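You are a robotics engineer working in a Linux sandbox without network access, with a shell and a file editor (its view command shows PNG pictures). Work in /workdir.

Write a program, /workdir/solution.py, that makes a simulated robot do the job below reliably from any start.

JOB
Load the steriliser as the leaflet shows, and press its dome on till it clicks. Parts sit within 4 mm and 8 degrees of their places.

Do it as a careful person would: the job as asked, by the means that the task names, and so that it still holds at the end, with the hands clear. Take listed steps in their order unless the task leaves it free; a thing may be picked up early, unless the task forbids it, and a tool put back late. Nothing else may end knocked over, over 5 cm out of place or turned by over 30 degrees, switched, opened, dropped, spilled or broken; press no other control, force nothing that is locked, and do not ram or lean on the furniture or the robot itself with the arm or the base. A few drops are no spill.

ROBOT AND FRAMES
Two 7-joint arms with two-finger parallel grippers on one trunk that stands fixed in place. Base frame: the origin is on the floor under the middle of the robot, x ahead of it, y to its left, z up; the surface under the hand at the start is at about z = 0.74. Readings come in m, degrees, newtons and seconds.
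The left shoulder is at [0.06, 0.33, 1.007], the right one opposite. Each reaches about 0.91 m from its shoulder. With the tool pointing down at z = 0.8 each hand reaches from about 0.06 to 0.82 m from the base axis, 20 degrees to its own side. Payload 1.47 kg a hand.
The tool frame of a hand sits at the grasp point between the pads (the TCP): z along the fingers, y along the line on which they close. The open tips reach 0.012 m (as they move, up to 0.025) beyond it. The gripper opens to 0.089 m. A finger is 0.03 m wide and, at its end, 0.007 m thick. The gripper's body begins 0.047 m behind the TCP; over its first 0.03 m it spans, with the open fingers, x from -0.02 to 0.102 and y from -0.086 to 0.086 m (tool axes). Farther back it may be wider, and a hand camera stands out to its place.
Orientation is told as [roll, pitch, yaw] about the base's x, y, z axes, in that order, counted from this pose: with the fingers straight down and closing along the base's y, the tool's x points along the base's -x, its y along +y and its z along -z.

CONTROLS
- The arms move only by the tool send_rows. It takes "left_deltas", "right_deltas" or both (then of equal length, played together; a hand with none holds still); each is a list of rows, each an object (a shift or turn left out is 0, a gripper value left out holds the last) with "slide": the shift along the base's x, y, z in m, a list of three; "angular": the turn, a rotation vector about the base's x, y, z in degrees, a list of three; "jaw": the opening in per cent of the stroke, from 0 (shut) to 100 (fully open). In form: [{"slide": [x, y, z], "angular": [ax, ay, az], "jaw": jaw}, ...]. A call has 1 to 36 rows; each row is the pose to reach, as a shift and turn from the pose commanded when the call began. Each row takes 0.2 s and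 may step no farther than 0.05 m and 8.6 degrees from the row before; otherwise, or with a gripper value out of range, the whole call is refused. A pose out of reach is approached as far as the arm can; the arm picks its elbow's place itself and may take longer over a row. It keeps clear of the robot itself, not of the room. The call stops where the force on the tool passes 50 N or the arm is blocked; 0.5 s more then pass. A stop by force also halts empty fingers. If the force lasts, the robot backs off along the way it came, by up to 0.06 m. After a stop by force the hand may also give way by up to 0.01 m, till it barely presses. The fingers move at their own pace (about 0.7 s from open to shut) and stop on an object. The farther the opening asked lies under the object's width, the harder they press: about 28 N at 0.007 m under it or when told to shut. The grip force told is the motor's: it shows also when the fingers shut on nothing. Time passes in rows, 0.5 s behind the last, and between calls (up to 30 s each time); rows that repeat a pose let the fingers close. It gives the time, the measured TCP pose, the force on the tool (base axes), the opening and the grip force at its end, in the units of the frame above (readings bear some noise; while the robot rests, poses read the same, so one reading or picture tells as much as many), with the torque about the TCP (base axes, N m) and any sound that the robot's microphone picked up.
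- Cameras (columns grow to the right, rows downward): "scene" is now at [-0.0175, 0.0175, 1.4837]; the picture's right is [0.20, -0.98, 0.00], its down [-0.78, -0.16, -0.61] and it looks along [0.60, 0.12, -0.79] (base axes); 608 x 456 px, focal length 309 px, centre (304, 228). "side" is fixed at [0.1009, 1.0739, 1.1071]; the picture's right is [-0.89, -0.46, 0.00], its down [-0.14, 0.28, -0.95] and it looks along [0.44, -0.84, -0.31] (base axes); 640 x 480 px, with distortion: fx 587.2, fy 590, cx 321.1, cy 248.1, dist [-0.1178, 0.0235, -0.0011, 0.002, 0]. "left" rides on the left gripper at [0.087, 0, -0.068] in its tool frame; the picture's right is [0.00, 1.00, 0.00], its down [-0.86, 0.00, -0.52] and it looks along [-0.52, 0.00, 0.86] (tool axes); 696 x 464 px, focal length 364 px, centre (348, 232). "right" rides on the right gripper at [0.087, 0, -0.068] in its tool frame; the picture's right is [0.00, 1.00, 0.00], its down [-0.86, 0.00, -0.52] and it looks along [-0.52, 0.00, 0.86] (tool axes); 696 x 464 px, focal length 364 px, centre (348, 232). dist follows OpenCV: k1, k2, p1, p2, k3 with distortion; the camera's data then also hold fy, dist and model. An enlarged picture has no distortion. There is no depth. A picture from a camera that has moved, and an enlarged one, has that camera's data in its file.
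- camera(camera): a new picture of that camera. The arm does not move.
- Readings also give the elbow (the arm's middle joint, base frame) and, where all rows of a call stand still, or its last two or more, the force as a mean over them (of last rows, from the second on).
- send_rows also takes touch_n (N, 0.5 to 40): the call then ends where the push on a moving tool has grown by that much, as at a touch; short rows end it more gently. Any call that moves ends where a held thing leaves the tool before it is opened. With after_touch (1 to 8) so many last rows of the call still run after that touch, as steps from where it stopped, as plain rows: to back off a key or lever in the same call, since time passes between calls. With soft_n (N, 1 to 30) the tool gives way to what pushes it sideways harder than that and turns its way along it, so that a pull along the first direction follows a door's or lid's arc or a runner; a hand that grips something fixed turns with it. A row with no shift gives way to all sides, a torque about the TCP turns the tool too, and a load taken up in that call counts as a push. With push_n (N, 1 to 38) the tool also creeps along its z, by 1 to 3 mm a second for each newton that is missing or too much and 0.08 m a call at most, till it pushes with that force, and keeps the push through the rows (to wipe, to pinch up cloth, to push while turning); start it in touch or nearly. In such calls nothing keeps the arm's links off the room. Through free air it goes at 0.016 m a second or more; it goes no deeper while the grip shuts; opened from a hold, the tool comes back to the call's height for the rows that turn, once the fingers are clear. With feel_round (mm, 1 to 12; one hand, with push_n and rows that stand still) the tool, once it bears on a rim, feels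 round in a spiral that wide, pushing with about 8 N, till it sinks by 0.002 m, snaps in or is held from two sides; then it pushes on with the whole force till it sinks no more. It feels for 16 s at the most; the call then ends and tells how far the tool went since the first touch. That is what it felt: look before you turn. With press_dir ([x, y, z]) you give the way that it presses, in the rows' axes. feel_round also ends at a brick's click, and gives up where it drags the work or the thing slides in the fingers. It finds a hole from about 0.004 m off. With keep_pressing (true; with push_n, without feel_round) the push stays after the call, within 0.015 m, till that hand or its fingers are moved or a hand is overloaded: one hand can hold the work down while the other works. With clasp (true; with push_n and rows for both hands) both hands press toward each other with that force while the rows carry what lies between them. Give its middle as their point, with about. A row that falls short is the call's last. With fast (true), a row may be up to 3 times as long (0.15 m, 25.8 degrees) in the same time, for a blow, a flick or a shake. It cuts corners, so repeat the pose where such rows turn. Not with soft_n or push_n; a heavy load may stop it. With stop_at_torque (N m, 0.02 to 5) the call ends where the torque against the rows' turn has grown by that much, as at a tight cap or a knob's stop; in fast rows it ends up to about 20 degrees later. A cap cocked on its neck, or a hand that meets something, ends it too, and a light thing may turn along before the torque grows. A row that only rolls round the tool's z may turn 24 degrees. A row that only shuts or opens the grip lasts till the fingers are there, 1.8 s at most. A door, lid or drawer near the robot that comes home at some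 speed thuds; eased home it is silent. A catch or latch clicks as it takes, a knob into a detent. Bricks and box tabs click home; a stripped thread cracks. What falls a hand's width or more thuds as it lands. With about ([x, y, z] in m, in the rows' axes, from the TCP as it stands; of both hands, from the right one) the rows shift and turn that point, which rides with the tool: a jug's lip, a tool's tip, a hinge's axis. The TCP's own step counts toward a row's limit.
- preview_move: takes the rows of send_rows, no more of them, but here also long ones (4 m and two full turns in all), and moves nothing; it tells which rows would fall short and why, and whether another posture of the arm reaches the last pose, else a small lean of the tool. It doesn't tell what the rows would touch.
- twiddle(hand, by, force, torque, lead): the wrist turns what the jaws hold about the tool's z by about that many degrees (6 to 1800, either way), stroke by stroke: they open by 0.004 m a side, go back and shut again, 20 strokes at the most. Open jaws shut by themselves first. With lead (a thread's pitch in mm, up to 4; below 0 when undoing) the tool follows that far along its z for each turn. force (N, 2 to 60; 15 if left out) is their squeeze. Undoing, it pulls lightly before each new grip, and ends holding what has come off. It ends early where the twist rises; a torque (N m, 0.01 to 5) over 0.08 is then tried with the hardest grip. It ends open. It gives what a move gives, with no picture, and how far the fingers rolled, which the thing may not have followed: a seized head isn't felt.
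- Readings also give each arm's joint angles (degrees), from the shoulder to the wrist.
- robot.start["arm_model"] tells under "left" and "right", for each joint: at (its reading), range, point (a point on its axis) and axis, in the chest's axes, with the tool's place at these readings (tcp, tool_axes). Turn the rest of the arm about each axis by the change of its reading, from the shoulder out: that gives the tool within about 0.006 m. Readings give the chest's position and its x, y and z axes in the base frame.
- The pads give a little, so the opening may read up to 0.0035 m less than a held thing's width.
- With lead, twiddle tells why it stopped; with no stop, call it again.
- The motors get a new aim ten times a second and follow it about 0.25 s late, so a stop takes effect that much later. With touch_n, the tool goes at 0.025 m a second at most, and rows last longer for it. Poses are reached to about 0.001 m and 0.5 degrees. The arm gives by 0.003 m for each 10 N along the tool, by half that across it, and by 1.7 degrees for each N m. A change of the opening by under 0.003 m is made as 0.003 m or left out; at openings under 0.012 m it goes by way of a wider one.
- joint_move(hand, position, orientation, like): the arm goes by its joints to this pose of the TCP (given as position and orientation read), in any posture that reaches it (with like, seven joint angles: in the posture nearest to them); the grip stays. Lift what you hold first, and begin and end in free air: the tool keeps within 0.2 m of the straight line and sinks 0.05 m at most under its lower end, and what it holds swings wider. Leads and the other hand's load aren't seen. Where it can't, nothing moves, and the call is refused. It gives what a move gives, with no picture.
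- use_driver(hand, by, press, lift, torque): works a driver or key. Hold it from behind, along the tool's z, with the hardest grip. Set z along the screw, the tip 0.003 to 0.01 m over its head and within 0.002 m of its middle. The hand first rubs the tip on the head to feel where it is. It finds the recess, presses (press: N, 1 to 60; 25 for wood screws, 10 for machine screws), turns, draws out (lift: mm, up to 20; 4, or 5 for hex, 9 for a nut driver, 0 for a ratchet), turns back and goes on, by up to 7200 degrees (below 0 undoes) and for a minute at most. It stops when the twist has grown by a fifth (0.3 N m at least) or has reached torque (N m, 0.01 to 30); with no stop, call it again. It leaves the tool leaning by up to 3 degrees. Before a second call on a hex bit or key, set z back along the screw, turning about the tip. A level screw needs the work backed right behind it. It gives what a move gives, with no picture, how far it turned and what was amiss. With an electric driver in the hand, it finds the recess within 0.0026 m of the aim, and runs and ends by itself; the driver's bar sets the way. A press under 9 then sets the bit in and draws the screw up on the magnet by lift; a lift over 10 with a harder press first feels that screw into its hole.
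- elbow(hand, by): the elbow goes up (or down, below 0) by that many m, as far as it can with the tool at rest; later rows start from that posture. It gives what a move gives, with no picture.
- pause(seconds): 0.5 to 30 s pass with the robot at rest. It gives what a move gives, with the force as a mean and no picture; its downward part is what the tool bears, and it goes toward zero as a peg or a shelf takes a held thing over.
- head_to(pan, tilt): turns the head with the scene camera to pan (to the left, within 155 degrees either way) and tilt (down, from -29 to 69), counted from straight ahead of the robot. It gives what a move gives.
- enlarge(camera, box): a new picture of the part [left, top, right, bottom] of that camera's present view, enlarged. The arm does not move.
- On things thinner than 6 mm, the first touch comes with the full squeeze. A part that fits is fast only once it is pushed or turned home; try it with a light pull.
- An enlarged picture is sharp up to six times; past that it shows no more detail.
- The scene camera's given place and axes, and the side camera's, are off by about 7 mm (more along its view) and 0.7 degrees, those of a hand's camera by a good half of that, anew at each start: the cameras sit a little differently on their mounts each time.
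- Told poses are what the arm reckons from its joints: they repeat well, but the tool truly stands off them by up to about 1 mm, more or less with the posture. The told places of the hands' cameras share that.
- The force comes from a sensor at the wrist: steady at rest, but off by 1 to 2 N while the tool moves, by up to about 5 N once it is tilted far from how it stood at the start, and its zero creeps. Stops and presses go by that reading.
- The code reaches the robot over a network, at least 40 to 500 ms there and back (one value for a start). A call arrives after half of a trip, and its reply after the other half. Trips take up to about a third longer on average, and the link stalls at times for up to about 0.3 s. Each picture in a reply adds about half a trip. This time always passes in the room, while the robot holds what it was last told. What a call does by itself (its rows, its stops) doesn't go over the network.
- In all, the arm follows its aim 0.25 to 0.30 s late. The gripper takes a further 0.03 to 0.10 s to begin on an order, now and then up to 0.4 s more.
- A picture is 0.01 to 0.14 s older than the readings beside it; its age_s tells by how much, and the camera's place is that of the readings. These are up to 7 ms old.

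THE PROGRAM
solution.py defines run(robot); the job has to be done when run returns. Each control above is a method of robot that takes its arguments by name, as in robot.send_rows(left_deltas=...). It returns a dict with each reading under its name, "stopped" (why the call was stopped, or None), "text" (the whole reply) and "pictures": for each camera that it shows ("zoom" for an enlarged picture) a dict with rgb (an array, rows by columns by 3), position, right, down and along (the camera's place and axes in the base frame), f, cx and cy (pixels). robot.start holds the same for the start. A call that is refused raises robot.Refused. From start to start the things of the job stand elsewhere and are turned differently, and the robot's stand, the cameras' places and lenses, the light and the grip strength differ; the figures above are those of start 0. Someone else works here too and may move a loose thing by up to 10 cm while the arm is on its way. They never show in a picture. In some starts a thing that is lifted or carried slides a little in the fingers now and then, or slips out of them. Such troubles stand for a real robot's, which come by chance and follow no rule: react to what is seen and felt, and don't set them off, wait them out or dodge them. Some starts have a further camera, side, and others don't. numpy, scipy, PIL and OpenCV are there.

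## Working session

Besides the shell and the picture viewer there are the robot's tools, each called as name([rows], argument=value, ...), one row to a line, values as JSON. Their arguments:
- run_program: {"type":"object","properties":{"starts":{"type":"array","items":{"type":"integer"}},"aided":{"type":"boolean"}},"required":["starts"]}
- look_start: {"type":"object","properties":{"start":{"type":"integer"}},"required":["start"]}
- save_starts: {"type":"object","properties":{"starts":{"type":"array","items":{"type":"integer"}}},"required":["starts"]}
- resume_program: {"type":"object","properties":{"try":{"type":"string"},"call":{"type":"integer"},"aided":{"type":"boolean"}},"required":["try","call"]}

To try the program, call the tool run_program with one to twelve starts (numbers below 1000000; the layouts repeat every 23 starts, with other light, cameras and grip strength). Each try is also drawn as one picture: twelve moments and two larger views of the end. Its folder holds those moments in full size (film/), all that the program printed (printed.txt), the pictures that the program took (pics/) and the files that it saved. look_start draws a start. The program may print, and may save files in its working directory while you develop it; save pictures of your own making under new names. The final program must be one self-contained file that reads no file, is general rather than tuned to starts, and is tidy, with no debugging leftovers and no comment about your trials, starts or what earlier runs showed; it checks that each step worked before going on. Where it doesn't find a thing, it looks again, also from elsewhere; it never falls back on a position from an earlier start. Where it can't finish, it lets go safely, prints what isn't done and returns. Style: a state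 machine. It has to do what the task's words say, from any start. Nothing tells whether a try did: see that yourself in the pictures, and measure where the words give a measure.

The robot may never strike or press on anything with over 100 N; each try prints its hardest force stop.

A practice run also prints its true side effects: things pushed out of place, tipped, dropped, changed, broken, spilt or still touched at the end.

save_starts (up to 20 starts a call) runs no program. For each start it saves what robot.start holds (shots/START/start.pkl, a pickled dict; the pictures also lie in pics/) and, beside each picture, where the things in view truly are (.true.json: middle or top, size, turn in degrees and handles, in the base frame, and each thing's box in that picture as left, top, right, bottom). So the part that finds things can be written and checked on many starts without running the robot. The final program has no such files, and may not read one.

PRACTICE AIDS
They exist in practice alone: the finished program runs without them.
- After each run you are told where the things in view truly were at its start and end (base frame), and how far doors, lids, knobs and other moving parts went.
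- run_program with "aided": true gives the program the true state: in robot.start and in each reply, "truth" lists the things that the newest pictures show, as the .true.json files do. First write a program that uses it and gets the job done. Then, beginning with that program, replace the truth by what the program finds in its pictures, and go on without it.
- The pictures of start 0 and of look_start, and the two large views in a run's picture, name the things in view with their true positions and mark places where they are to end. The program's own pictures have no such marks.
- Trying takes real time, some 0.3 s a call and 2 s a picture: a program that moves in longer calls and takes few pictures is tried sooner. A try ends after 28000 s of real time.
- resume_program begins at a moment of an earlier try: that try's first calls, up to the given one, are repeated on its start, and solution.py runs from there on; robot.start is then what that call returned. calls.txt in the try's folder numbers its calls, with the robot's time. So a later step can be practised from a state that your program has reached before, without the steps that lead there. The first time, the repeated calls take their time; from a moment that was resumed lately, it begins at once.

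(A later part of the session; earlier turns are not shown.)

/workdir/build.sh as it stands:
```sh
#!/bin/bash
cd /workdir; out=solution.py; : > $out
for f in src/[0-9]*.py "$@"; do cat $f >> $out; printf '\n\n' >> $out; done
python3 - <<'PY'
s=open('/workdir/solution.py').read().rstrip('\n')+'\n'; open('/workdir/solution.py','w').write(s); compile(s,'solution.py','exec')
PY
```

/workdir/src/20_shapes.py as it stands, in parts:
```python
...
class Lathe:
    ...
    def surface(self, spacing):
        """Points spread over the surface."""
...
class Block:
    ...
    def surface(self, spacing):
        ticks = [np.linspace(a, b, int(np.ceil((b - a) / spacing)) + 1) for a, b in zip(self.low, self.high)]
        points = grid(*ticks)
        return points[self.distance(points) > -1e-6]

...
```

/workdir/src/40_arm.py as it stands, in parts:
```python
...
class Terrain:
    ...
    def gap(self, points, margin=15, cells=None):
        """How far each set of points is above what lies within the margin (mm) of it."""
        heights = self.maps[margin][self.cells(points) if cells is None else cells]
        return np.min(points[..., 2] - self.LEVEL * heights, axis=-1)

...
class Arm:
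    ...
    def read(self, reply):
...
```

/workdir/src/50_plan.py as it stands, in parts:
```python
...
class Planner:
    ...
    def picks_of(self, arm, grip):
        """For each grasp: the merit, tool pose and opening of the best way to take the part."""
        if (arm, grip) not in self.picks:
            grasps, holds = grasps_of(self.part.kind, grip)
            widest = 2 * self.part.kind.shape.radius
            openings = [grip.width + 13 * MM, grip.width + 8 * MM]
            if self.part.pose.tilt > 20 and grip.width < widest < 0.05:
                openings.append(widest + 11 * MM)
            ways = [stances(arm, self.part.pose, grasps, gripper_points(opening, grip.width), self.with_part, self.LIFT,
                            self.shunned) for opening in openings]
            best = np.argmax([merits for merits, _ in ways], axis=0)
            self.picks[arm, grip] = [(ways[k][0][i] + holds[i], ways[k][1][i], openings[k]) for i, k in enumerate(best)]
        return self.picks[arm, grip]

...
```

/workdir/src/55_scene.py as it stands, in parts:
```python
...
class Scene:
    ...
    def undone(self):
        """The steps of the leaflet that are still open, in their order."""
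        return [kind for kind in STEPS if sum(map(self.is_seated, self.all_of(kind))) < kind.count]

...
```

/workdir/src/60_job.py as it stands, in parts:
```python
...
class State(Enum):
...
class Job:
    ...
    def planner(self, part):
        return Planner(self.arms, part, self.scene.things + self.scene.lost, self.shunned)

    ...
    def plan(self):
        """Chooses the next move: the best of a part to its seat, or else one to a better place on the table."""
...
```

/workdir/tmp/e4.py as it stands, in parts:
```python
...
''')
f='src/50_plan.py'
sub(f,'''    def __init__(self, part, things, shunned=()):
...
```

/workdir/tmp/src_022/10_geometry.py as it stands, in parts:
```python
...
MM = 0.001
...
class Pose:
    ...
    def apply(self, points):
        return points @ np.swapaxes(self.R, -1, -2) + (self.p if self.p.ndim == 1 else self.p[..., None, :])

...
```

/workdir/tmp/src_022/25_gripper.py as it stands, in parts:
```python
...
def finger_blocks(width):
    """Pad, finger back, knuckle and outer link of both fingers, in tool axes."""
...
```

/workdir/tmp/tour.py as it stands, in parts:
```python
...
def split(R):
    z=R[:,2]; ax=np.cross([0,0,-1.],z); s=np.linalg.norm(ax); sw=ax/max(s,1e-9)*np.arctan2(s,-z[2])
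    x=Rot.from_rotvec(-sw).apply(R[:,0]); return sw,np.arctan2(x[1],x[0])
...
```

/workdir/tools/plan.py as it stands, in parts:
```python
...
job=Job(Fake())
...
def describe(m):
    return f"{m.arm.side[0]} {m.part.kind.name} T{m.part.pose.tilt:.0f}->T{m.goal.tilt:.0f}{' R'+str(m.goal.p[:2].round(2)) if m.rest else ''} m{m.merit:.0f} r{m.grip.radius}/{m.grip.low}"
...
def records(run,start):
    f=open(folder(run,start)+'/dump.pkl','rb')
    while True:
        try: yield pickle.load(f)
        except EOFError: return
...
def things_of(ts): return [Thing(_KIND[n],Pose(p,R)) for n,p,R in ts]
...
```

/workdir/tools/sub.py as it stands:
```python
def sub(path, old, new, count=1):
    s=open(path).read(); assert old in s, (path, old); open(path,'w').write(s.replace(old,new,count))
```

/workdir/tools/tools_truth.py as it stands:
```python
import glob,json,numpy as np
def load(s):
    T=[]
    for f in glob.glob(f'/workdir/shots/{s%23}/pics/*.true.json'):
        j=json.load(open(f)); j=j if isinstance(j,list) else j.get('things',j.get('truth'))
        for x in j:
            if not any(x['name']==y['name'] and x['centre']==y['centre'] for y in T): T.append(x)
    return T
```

```bash
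cd /workdir && python3 tools/line.py 29 | cut -c1-700; grep -c "^Done" runs/029_*/printed.txt; for s in 22 45 68; do echo == $s; grep -A7 "^MOVE.*soother" runs/029_start$s/printed.txt | cut -c1-190 | head -40; done
```

```text
20: R c Lcol c c c t !grasp@147:fingers met something on way dow! Ltea Ldom Ltea Mtea t t t' s40 s42 b b b89>90 b89 D P ~snap | DONE | END 459 798.4 cpu 93 real 952
22: R c' c c' t' t t' s41 !grasp@239:fingers did not close on part! Lsoo s s40 !grasp@292:fingers did not close on part! Lsoo s40' b' b' b D' P ~snap | DONE | END 476 884.1 cpu 102 real 996
43: R c c c t t t' s41 s41 b b89 b180>90 Lbot b D P ~snap | DONE | END 419 643.3 cpu 82 real 809
44: R c c c t t t s s b b b D' !grasp@334:fingers did not close on part! Ldom D' P ~snap | DONE | END 404 675.1 cpu 95 real 862
45: R c c c' t' t t' s40 !grasp@242:fingers did not close on part! Lsoo s s41 b' b' b D' P ~snap | DONE | END 448 822.4 cpu 99 real 984
66: R c c c t t t' s40 s41 b b b89>90 b88 D P ~snap | DONE | END 404 723.8 cpu 83 real 894
67: R c c c t t t s s b b b D' P ~snap | DONE | END 391 641.7 cpu 89 real 820
68: R c c c' t' t t' s40 !grasp@240:fingers did not close on part! Lsoo s s40 b' b' b D' P ~snap | DONE | END 446 711.0 cpu 98 real 887
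69: R c c c t t t' s s58' b b b90 D' P ~snap | DONE | END 397 733.0 cpu 82 real 896
70: R !grasp@45:stopped in row 4 (left hand): he! Lrac R c c c' t !carry@174:stopped (left hand): held thing ! Ltea t' t' !grasp@226:fingers did not close on part! Ltea t' s40' s40 b' b b D' P ~snap | DONE | END 469 857.8 cpu 100 real 972
runs/029_start20/printed.txt:1
runs/029_start22/printed.txt:1
runs/029_start43/printed.txt:1
runs/029_start44/printed.txt:1
runs/029_start45/printed.txt:1
runs/029_start66/printed.txt:1
runs/029_start67/printed.txt:1
runs/029_start68/printed.txt:1
runs/029_start69/printed.txt:1
runs/029_start70/printed.txt:1
== 22
MOVE #232 t434 left soother at [ 0.467 -0.004  0.76 ] T41 -> [0.777 0.055 0.768] T0 merit -11.2 r9.3 open 51 att [ 84.   0. -11.] cpu3.1
APPROACH #232 t434
    fit#235 soother e[0.9 2.6 0.9] T40/40 moved[-0.3 1.1 0.0] 1.1deg s0.97/0.82
      #239 send_ l n1 p[0.4703, 0.0209, 0.7913] w0.0235 g27.8 F[0.7, -1.0, 1.1] 
grasp interrupted: the fingers did not close on the part
RECOVER #239 t450
    LOST soother e[0.9 2.6 0.9] T40/40 [ 0.467 -0.003  0.76 ]
SEARCH #241 t453
--
MOVE #251 t471 left soother at [0.42  0.082 0.764] T0 -> [0.777 0.055 0.768] T0 merit -11.9 r20 open 53 att [33.  0. 20.] cpu2.8
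APPROACH #251 t471
    fit#257 soother e[1.2 1.4 0.8] T0/0 moved[0.6 0.2 0.3] 0.0deg s0.98/0.73
      #265 send_ l n1 p[0.4131, 0.0779, 0.7835] w0.0397 g27.4 F[0.0, 0.3, 0.0] 
    held#267 soother e[1.5 1.2 0.5] T0/0 moved[-0.5 0.3 -0.7] 0.3deg s0.98 n1
    held#272 soother e[1.4 0.3 0.7] T0/0 moved[-0.3 0.0 -0.3] 0.0deg s0.99 n1
    fit#272 rack e[1.4 0.2 0.3] T0/0 y0.5 moved[0.8 -0.5 0.6] 0.1deg s0.89
    fit#279 rack e[1.5 0.1 0.4] T0/0 y0.4 moved[0.1 -0.1 0.1] 0.1deg s0.91
--
MOVE #279 t520 left soother at [ 0.469 -0.005  0.76 ] T40 -> [0.686 0.089 0.769] T0 merit -11.2 r9.3 open 51 att [255.   0.  40.] cpu1.0
APPROACH #279 t520
    fit#283 soother e[0.2 0.2 1.2] T40/40 moved[-1.1 -1.4 0.1] 0.5deg s0.97/0.56
      #292 send_ l n1 p[0.474, 0.0169, 0.7851] w0.0221 g28.0 F[-1.6, 0.2, -0.3] 
grasp interrupted: the fingers did not close on the part
RECOVER #292 t541
    LOST soother e[0.2 0.2 1.2] T40/40 [ 0.468 -0.007  0.76 ]
SEARCH #294 t544
--
MOVE #303 t560 right soother at [ 0.467 -0.007  0.76 ] T40 -> [0.686 0.089 0.769] T0 merit -11.5 r20 open 53 att [ 82.  -0. -10.] cpu1.3
APPROACH #303 t560
    fit#306 soother e[1.1 1.9 1.1] T40/40 moved[-0.0 -0.3 -0.3] 0.1deg s0.99/0.82
      #310 send_ r n1 p[0.4664, -0.0096, 0.7821] w0.0393 g21.8 F[-0.3, -0.8, 2.5] 
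    held#312 soother e[0.3 1.6 -0.3] T39/40 moved[0.1 0.0 -0.9] 0.9deg s0.92 n1
    held#316 soother e[2.2 1.6 1.4] T0/1 moved[-0.4 0.6 -0.6] 0.1deg s0.95 n1
    fit#316 rack e[2.2 1.8 0.6] T0/0 y0.3 moved[0.7 1.7 0.2] 0.1deg s0.90
    fit#325 rack e[2.5 1.9 0.6] T0/0 y0.3 moved[0.2 0.0 0.1] 0.1deg s0.87
== 45
MOVE #235 t425 left soother at [ 0.466 -0.005  0.76 ] T40 -> [0.772 0.065 0.769] T0 merit -11.1 r9.3 open 51 att [ 83.  -0. -10.] cpu2.8
APPROACH #235 t425
    fit#238 soother e[0.0 1.4 0.6] T40/40 moved[0.0 0.0 -0.1] 0.6deg s0.99/0.81
      #242 send_ l n1 p[0.47, 0.0191, 0.791] w0.0232 g27.8 F[1.1, -0.7, 1.2] 
grasp interrupted: the fingers did not close on the part
RECOVER #242 t440
    LOST soother e[0.0 1.4 0.6] T40/40 [ 0.466 -0.005  0.76 ]
SEARCH #244 t443
--
MOVE #254 t462 left soother at [0.419 0.082 0.763] T0 -> [0.772 0.065 0.769] T0 merit -11.8 r20 open 53 att [21.  0. 20.] cpu2.7
APPROACH #254 t462
    fit#260 soother e[0.1 1.1 0.1] T0/0 moved[0.3 0.0 -0.1] 0.0deg s0.95/0.77
      #265 send_ l n1 p[0.4118, 0.0793, 0.7821] w0.0392 g21.5 F[0.1, 0.2, 0.0] 
    held#267 soother e[0.2 0.7 -0.8] T1/0 moved[0.0 0.7 -0.8] 0.4deg s0.98 n1
    held#272 soother e[-0.1 0.8 0.1] T1/1 moved[-0.4 0.3 0.7] 0.3deg s0.97 n1
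    fit#272 rack e[-0.1 1.1 -0.1] T0/0 y0.1 moved[0.1 0.2 -0.2] 0.0deg s0.92
    fit#281 rack e[0.1 1.0 -0.4] T0/0 y0.1 moved[0.2 -0.1 -0.3] 0.1deg s0.90
--
MOVE #281 t508 left soother at [ 0.465 -0.005  0.76 ] T41 -> [0.675 0.082 0.768] T0 merit -11.4 r9.3 open 51 att [265.   0.  41.] cpu1.2
APPROACH #281 t508
    fit#285 soother e[0.4 0.1 0.6] T41/40 moved[0.7 -0.5 -0.0] 0.2deg s0.99/0.56
      #294 send_ l n1 p[0.4675, 0.0146, 0.7892] w0.0188 g27.4 F[2.5, -0.6, 2.6] 
    held#296 soother e[1.1 0.3 -0.1] T39/40 moved[0.2 0.1 -0.8] 1.3deg s0.73 n1
    held#301 soother e[0.2 2.1 -0.7] T0/5 moved[0.2 0.3 -1.1] 0.1deg s0.70 n1
    fit#301 rack e[-0.2 1.0 -0.4] T0/0 y0.1 moved[-0.4 -0.0 -0.0] 0.1deg s0.80
    fit#310 rack e[-0.1 1.2 -0.4] T0/0 y0.2 moved[0.1 -0.8 0.1] 0.1deg s0.85
== 68
MOVE #228 t364 left soother at [ 0.467 -0.004  0.76 ] T40 -> [0.77  0.067 0.77 ] T0 merit -11.1 r9.3 open 51 att [ 83.   0. -10.] cpu2.8
APPROACH #228 t364
    fit#231 soother e[1.6 1.1 1.3] T40/40 moved[0.4 -0.4 0.4] 0.8deg s0.93/0.77
      #240 send_ l n1 p[0.4714, 0.0188, 0.7915] w0.0227 g28.1 F[1.2, -0.8, 0.5] 
grasp interrupted: the fingers did not close on the part
RECOVER #240 t381
    LOST soother e[1.6 1.1 1.3] T40/40 [ 0.468 -0.005  0.76 ]
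SEARCH #242 t384
--
MOVE #252 t400 left soother at [0.42  0.083 0.763] T0 -> [0.77  0.067 0.77 ] T0 merit -11.8 r20 open 53 att [11.  0. 20.] cpu2.6
APPROACH #252 t400
    fit#258 soother e[0.8 0.8 0.6] T0/0 moved[0.1 -0.8 0.6] 0.0deg s0.96/0.79
      #266 send_ l n1 p[0.4148, 0.081, 0.7836] w0.0397 g17.1 F[0.6, -0.1, -0.1] 
    held#268 soother e[0.4 0.1 0.9] T0/0 moved[0.3 0.3 0.5] 0.4deg s0.95 n1
    held#273 soother e[0.7 1.2 1.7] T1/1 moved[-0.3 0.7 0.3] 0.5deg s0.97 n1
    fit#273 rack e[0.7 1.1 1.0] T0/0 y-0.4 moved[-0.7 -0.1 -0.1] 0.0deg s0.94
    fit#282 rack e[1.1 1.1 0.6] T0/0 y-0.5 moved[0.5 -0.0 -0.3] 0.0deg s0.91
--
MOVE #282 t443 left soother at [ 0.469 -0.006  0.759] T40 -> [0.672 0.078 0.769] T0 merit -11.1 r9.3 open 51 att [251.   0.  40.] cpu1.1
APPROACH #282 t443
    fit#286 soother e[1.3 0.8 0.5] T40/40 moved[0.9 -0.3 0.3] 0.6deg s0.95/0.57
      #290 send_ l n1 p[0.4759, 0.0126, 0.7892] w0.0189 g22.8 F[-1.9, -0.4, 3.1] 
    held#292 soother e[1.0 1.2 2.8] T39/36 moved[0.5 -1.1 2.6] 1.6deg s0.72 n1
    held#296 soother e[0.9 0.4 1.6] T1/2 moved[-0.3 0.3 -1.6] 1.3deg s0.78 n1
    fit#296 rack e[0.7 0.9 0.4] T0/0 y-0.4 moved[-0.4 -0.2 -0.2] 0.1deg s0.82
    fit#304 rack e[1.2 0.8 0.7] T0/0 y-0.4 moved[0.5 -0.0 0.3] 0.1deg s0.89
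```

```bash
cd /workdir && grep -B8 -A32 "met something" runs/029_start20/printed.txt | cut -c1-210; echo; grep -B5 -A12 "did not close" runs/029_start44/printed.txt | cut -c1-200
```

```text
    fit#139 collar e[-0.7 -0.1 -0.7] T169/0 moved[0.3 -0.6 -0.0] 11.1deg s0.48
    fit#139 collar e[-0.8 0.4 -1.8] T180/0 moved[0.2 -0.1 -1.2] 0.0deg s0.46
    rack off1.0 T0; collar off0.4 T0; collar off0.3 T0; collar off0.4 T0
MOVE #139 t268 left teat at [ 0.451 -0.086  0.76 ] T0 -> [0.643 0.261 0.781] T0 merit -8.2 r12.7 open 38 att [-48.   0.   0.] cpu1.8
APPROACH #139 t268
    TRUTH#144 dome is at [0.597, -0.098, 0.819] T0
    fit#144 teat e[-0.6 1.3 0.1] T0/0 moved[0.2 1.6 -0.5] 0.0deg s1.00
      #147 send_ l n15 p[0.452, -0.0849, 0.808] w0.0389 g0.0 F[0.0, -0.1, 0.2] TOUCH M[0.01, -0.01, 0.01]
grasp interrupted: the fingers met something on the way down
RECOVER #147 t283
    LOST teat e[-0.6 1.3 0.1] T0/0 [ 0.451 -0.085  0.759]
SEARCH #148 t285
    TRUTH#154 teat is at [0.452, -0.086, 0.759] T0
    fit#158 dome e[31.4 24.1 -0.3] T0/0 moved[-2.1 -7.9 -0.0] 0.0deg s0.05
    LOST dome e[33.5 32.0 -0.3] T0/0 [ 0.631 -0.067  0.819]
    fit#158 teat e[-0.7 -1.3 0.5] T0/0 moved[0.0 0.0 0.0] 0.0deg s0.00
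    LOST teat e[-0.7 -1.3 0.5] T0/0 [ 0.558 -0.259  0.76 ]
    fit#158 dome e[30.8 30.3 0.9] T5/0 moved[-2.7 -1.7 1.1] 5.0deg s0.04
    fit#158 dome e[32.1 25.4 -0.0] T0/0 moved[1.3 -4.9 -0.9] 0.0deg s0.04
    FOUND ['teat e[-0.6 -0.3 0.4] T0/0[ 0.451 -0.086  0.759]', 'dome e[0.5 -0.0 -0.2] T0/0[ 0.598 -0.099  0.819]'] MISSING ['teat']
SEARCH #158 t303
    TRUTH#160 teat is at [0.559, -0.258, 0.759] T0
    FOUND ['teat e[-0.7 -1.6 0.2] T0/0[ 0.558 -0.26   0.759]'] MISSING []
MOVE #164 t313 left teat at [ 0.419 -0.175  0.76 ] T0 -> [0.643 0.261 0.781] T0 merit -8.2 r12.7 open 38 att [-49.   0.   0.] cpu1.4
APPROACH #164 t313
    fit#171 teat e[-0.6 0.7 0.3] T0/0 moved[0.2 1.8 -0.2] 0.1deg s1.00
      #178 send_ l n1 p[0.4189, -0.1734, 0.7704] w0.0221 g6.2 F[-0.2, 0.4, 0.1] 
    held#181 teat e[0.5 1.3 -0.2] T0/0 moved[-0.4 -0.2 -0.6] 0.3deg s0.98 n1
    held#185 teat e[-1.2 1.1 -0.4] T1/0 moved[-0.6 -0.3 -0.4] 0.3deg s0.86 n1
    fit#185 rack e[-1.0 0.7 -0.4] T0/0 y-0.1 moved[-0.1 -0.0 -0.1] 0.1deg s0.90
    fit#193 rack e[-0.5 0.5 -0.4] T0/0 y-0.3 moved[0.6 -0.2 -0.0] 0.1deg s0.90
    fit#193 teat e[-0.4 0.8 -0.5] T0/0 moved[0.8 -0.5 0.4] 0.1deg s1.00
MOVE #193 t360 left teat at [ 0.451 -0.086  0.759] T0 -> [0.624 0.132 0.781] T0 merit -10.0 r12.7 open 38 att [182.   0. -10.] cpu0.7
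APPROACH #193 t360
    fit#198 teat e[-0.4 1.4 0.5] T0/0 moved[0.2 1.7 0.1] 0.1deg s1.00
      #205 send_ l n1 p[0.4541, -0.085, 0.7727] w0.0225 g5.5 F[-0.6, 1.1, 2.2] 
    held#208 teat e[-0.1 1.1 -0.0] T0/0 moved[-0.2 -0.2 0.1] 0.3deg s0.94 n1
    held#212 teat e[0.3 0.1 0.3] T1/0 moved[-0.9 -0.3 0.0] 0.7deg s0.91 n1
    fit#212 rack e[-0.8 0.6 -0.4] T0/0 y-0.3 moved[-0.4 0.1 -0.0] 0.0deg s0.92
      #215 send_ l n7 p[0.6226, 0.1352, 0.814] w0.0252 g16.9 F[0.0, 0.4, 0.0] TOUCH M[-0.08, -0.05, 0.01]
    fit#219 rack e[-0.7 0.6 -0.5] T0/0 y-0.3 moved[0.1 -0.0 -0.1] 0.0deg s0.80

INSPECT #322 t538
    rack off1.5 T0; collar off0.6 T0; soother off1.9 T0; collar off0.7 T0; collar off0.8 T0; teat off1.0 T0; teat off0.9 T0; soother off1.9 T0; teat off1.0 T0; bottle off1.4 T0; bottle off0.6 T0; bott
MOVE #328 t548 right dome at [ 0.798 -0.188  0.819] T0 -> [0.705 0.2   0.77 ] T0 merit -10.4 r18 open 49 att [34. -0. 40.] cpu1.5
APPROACH #328 t548
    fit#334 dome e[1.5 0.0 0.1] T0/0 moved[0.8 0.2 0.2] 0.0deg s1.00
grasp interrupted: the fingers did not close on the part
RECOVER #338 t567
    LOST dome e[1.5 0.0 0.1] T0/0 [ 0.798 -0.188  0.819]
SEARCH #340 t570
    TRUTH#343 dome is at [0.819, -0.1, 0.819] T0
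    fit#347 dome e[2.8 -1.7 -1.2] T6/0 moved[1.4 -1.7 -1.3] 5.8deg s0.02
    fit#347 dome e[3.5 2.8 -0.0] T0/0 moved[0.6 4.5 1.2] 0.0deg s0.03
    FOUND ['dome e[0.0 -0.9 -0.1] T0/0[ 0.819 -0.101  0.819]'] MISSING []
MOVE #347 t580 right dome at [ 0.819 -0.101  0.819] T0 -> [0.705 0.2   0.77 ] T0 merit -10.4 r18 open 49 att [ 9.  0. 40.] cpu1.3
APPROACH #347 t580
    fit#350 dome e[0.7 -0.9 0.1] T0/0 moved[0.6 0.0 0.2] 0.0deg s1.00
      #353 send_ r n1 p[0.8065, -0.1028, 0.8994] w0.0353 g19.0 F[-1.5, -0.4, -0.8] 
    held#355 dome e[1.2 -0.2 0.3] T0/0 moved[0.3 -0.6 -0.5] 0.2deg s0.59 n1
```

```bash
cd /workdir && cat > tools/replan.py <<'EOF'
"""replans recorded scenes: python3 tools/replan.py RUN kindname"""
exec(open('/workdir/tools/plan.py').read())
run=int(sys.argv[1]); want=sys.argv[2]
for d in sorted(glob.glob(f'/workdir/runs/{run:03d}_start*')):
    s=int(d.split('start')[-1]); out=[]; seen=set()
    if len(sys.argv)>3 and str(s) not in sys.argv[3:]: continue
    for r in records(run,s):
        if r['state']!='plan' or r['n'] in seen: continue
        seen.add(r['n'])
        sc=job.scene; sc.things,sc.lost,sc.table=things_of(r['things']),things_of(r['lost']),r['table']; job.step=None; job.move=None; job.in_doubt=False
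        if not sc.undone() or want not in('all',sc.undone()[0].name): continue
        st=job.plan()
        if st is State.APPROACH:
            m=job.move; pads=np.concatenate([b.surface(4*MM) for b in finger_blocks(m.grip.width)[:2]])
            out.append(f"#{r['n']} "+describe(m)+f" gap{job.planner(m.part).without.gap(m.pick.apply(pads),1)/MM:.0f}")
        else: out.append(f"#{r['n']} {st.name}")
    print(s,' | '.join(out))
EOF
(python3 tools/replan.py 29 soother > tmp/r0.txt &  python3 tools/replan.py 22 soother > tmp/r1.txt & python3 tools/replan.py 21 soother > tmp/r2.txt; wait); cat tmp/r0.txt tmp/r1.txt tmp/r2.txt
```

```text
20 #247 l soother T40->T0 m-10 r9.3/31 gap-2 | #255 l soother T40->T0 m-10 r9.3/31 gap-2 | #281 l soother T42->T0 m-12 r20/26 gap5
22 #223 l soother T41->T0 m-11 r9.3/31 gap-17 | #232 l soother T41->T0 m-11 r9.3/31 gap-17 | #251 l soother T40->T0 m-11 r9.3/31 gap-16 | #279 r soother T40->T0 m-11 r9.3/31 gap-16 | #303 r soother T40->T0 m-11 r9.3/31 gap-16
43 #225 l soother T41->T0 m-10 r9.3/31 gap-5 | #233 l soother T41->T0 m-10 r9.3/31 gap-5 | #256 l soother T41->T0 m-12 r20/26 gap6
44 #206 l soother T0->T0 m-10 r9.3/31 gap35 | #212 l soother T0->T0 m-10 r9.3/31 gap35 | #234 l soother T0->T0 m-9 r9.3/31 gap35
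45 #226 l soother T40->T0 m-11 r9.3/31 gap-17 | #235 l soother T40->T0 m-11 r9.3/31 gap-17 | #254 r soother T41->T0 m-12 r9.3/31 gap-13 | #281 l soother T41->T0 m-11 r9.3/31 gap-10
66 #206 l soother T40->T0 m-10 r9.3/31 gap-2 | #214 l soother T40->T0 m-10 r9.3/31 gap-2 | #235 l soother T41->T0 m-12 r20/26 gap5
67 #204 l soother T0->T0 m-10 r9.3/31 gap35 | #210 l soother T0->T0 m-10 r9.3/31 gap35 | #233 l soother T0->T0 m-9 r9.3/31 gap35
68 #219 l soother T40->T0 m-11 r9.3/31 gap-17 | #228 l soother T40->T0 m-11 r9.3/31 gap-17 | #252 r soother T40->T0 m-11 r9.3/31 gap-13 | #282 l soother T40->T0 m-11 r9.3/31 gap-3
69 #200 l soother T0->T0 m-9 r9.3/31 gap8 | #208 l soother T0->T0 m-9 r9.3/31 gap8 | #235 r soother T58->T0 m-12 r9.3/31 gap8
70 #264 r soother T40->T0 m-12 r20/26 gap3 | #273 r soother T40->T0 m-12 r20/26 gap3 | #299 l soother T40->T0 m-13 r20/26 gap7
46 #255 l soother T0->T0 m-9 r9.3/31 gap9 | #261 l soother T0->T0 m-9 r9.3/31 gap9 | #282 r soother T58->T0 m-12 r9.3/31 gap7
50 #212 l soother T0->T0 m-12 r20/26 gap18 | #218 l soother T0->T0 m-12 r20/26 gap17 | #237 l soother T40->T0 m-12 r20/26 gap5
51 #231 l soother T0->T0 m-9 r9.3/31 gap34 | #237 l soother T0->T0 m-9 r9.3/31 gap34 | #264 l soother T0->T0 m-9 r9.3/31 gap34
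53 #264 l soother T0->T0 m-13 r20/26 gap15 | #273 l soother T0->T0 m-13 r20/26 gap12 | #295 l soother T0->T0 m-12 r20/26 gap14
54 #209 l soother T0->T0 m-9 r9.3/31 gap25 | #215 l soother T0->T0 m-9 r9.3/31 gap25 | #236 l soother T0->T0 m-9 r9.3/31 gap25
55 #218 l soother T0->T0 m-10 r9.3/31 gap25 | #226 l soother T0->T0 m-10 r9.3/31 gap25 | #249 l soother T0->T0 m-9 r9.3/31 gap24
57 #223 l soother T0->T0 m-9 r9.3/31 gap36 | #232 l soother T0->T0 m-9 r9.3/31 gap36 | #253 l soother T0->T0 m-9 r9.3/31 gap35
58 #211 l soother T0->T0 m-10 r9.3/31 gap35 | #217 l soother T0->T0 m-10 r9.3/31 gap35 | #239 r soother T130->T72 R[0.47 0.04] m-15 r20/26 gap3 | #268 r soother T59->T0 m-12 r9.3/31 gap10
59 #327 l soother T57->T0 m-11 r9.3/31 gap8 | #333 l soother T57->T0 m-11 r9.3/31 gap8 | #353 l soother T0->T0 m-10 r9.3/31 gap35
60 #217 l soother T0->T0 m-9 r9.3/31 gap35 | #226 l soother T0->T0 m-9 r9.3/31 gap35 | #249 l soother T0->T0 m-9 r9.3/31 gap36 | #260 l soother T0->T0 m-9 r9.3/31 gap5
64 
65 #209 l soother T0->T0 m-10 r9.3/31 gap35 | #218 l soother T0->T0 m-10 r9.3/31 gap35 | #242 r soother T0->T0 m-9 r9.3/31 gap26
23 #192 l soother T0->T0 m-9 r9.3/31 gap9 | #200 l soother T0->T0 m-9 r9.3/31 gap9 | #211 l soother T0->T0 m-9 r9.3/31 gap9 | #234 r soother T58->T0 m-12 r9.3/31 gap7
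24 #223 r soother T40->T0 m-12 r20/26 gap3 | #232 r soother T40->T0 m-12 r20/26 gap3 | #257 l soother T41->T0 m-12 r20/26 gap4
25 #232 l soother T58->T0 m-12 r9.3/31 gap8 | #241 l soother T58->T0 m-12 r9.3/31 gap8 | #265 l soother T41->T0 m-12 r9.3/31 gap17
27 #200 l soother T0->T0 m-12 r20/26 gap15 | #206 l soother T0->T0 m-12 r20/26 gap15 | #227 l soother T40->T0 m-12 r20/26 gap4
29 #207 l soother T0->T0 m-10 r9.3/31 gap35 | #215 l soother T0->T0 m-10 r9.3/31 gap35 | #236 l soother T0->T0 m-9 r9.3/31 gap5 | #248 l soother T0->T0 m-9 r9.3/31 gap4
33 #211 l soother T0->T0 m-9 r9.3/31 gap35 | #219 l soother T0->T0 m-9 r9.3/31 gap35 | #240 l soother T0->T0 m-9 r9.3/31 gap26 | #311 UNBLOCK
38 #206 l soother T0->T0 m-9 r9.3/31 gap35 | #212 l soother T0->T0 m-9 r9.3/31 gap35 | #235 l soother T58->T0 m-13 r20/26 gap8
39 #215 l soother T0->T0 m-11 r20/26 gap19 | #224 l soother T0->T0 m-11 r20/26 gap19 | #244 l soother T0->T0 m-10 r9.3/31 gap35
40 #209 r soother T58->T0 m-12 r9.3/31 gap12 | #218 r soother T58->T0 m-12 r9.3/31 gap12 | #240 r soother T0->T0 m-11 r20/26 gap12
41 #259 r soother T0->T0 m-9 r9.3/31 gap35 | #268 r soother T0->T0 m-9 r9.3/31 gap35 | #294 r soother T0->T0 m-9 r9.3/31 gap8
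42 #249 l soother T0->T0 m-10 r9.3/31 gap26 | #258 l soother T0->T0 m-10 r9.3/31 gap26 | #282 l soother T0->T0 m-10 r9.3/31 gap34
49 #246 l soother T0->T0 m-10 r9.3/31 gap9 | #255 l soother T0->T0 m-10 r9.3/31 gap9 | #275 l soother T0->T0 m-10 r9.3/31 gap35
```

```bash
cd /workdir && python3 - <<'PY'
import sys; sys.path.insert(0,'tools')
from sub import sub
sub('src/50_plan.py','''            best = np.argmax([merits for merits, _ in ways], axis=0)
''','''            # The pads would close on another thing that stands between them.
            pads = np.concatenate([block.surface(4 * MM) for block in finger_blocks(grip.width)[:2]])
            for merits, tools in ways:
                merits[self.without.gap(tools.apply(pads), margin=2) < 0] -= 6
            best = np.argmax([merits for merits, _ in ways], axis=0)
''')
PY
(python3 tools/replan.py 29 soother > tmp/r0.txt &  python3 tools/replan.py 22 soother > tmp/r1n.txt & python3 tools/replan.py 21 soother > tmp/r2n.txt; wait); cat tmp/r0.txt; diff tmp/r1.txt tmp/r1n.txt; diff tmp/r2.txt tmp/r2n.txt
```

```text
20 #247 l soother T40->T0 m-11 r9.3/31 gap8 | #255 l soother T40->T0 m-11 r9.3/31 gap8 | #281 l soother T42->T0 m-12 r20/26 gap5
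22 #223 l soother T41->T0 m-12 r20/26 gap5 | #232 l soother T41->T0 m-12 r20/26 gap5 | #251 l soother T40->T0 m-12 r20/26 gap3 | #279 r soother T40->T0 m-11 r20/26 gap4 | #303 r soother T40->T0 m-11 r20/26 gap4
43 #225 l soother T41->T0 m-11 r20/26 gap4 | #233 l soother T41->T0 m-11 r20/26 gap5 | #256 l soother T41->T0 m-12 r20/26 gap6
44 #206 l soother T0->T0 m-10 r9.3/31 gap35 | #212 l soother T0->T0 m-10 r9.3/31 gap35 | #234 l soother T0->T0 m-9 r9.3/31 gap35
45 #226 l soother T0->T0 m-12 r20/26 gap16 | #235 l soother T0->T0 m-12 r20/26 gap15 | #254 l soother T0->T0 m-12 r20/26 gap15 | #281 r soother T41->T0 m-11 r20/26 gap4
66 #206 l soother T40->T0 m-11 r20/26 gap4 | #214 l soother T40->T0 m-11 r20/26 gap4 | #235 l soother T41->T0 m-12 r20/26 gap5
67 #204 l soother T0->T0 m-10 r9.3/31 gap35 | #210 l soother T0->T0 m-10 r9.3/31 gap35 | #233 l soother T0->T0 m-9 r9.3/31 gap35
68 #219 l soother T40->T0 m-12 r20/26 gap5 | #228 l soother T0->T0 m-12 r20/26 gap16 | #252 l soother T0->T0 m-12 r20/26 gap16 | #282 r soother T40->T0 m-11 r20/26 gap3
69 #200 l soother T0->T0 m-9 r9.3/31 gap8 | #208 l soother T0->T0 m-9 r9.3/31 gap8 | #235 r soother T58->T0 m-12 r9.3/31 gap8
70 #264 r soother T40->T0 m-12 r20/26 gap3 | #273 r soother T40->T0 m-12 r20/26 gap3 | #299 l soother T40->T0 m-13 r20/26 gap7
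2c2
< 24 #223 r soother T40->T0 m-12 r20/26 gap3 | #232 r soother T40->T0 m-12 r20/26 gap3 | #257 l soother T41->T0 m-12 r20/26 gap4
---
> 24 #223 r soother T40->T0 m-12 r20/26 gap4 | #232 r soother T40->T0 m-12 r20/26 gap4 | #257 l soother T41->T0 m-12 r20/26 gap4
```

```bash
cd /workdir && ./build.sh && awk 'length>130' solution.py | wc -l && cp solution.py tmp/clean_030.py && cp -r src tmp/src_030
```

```text
0
```

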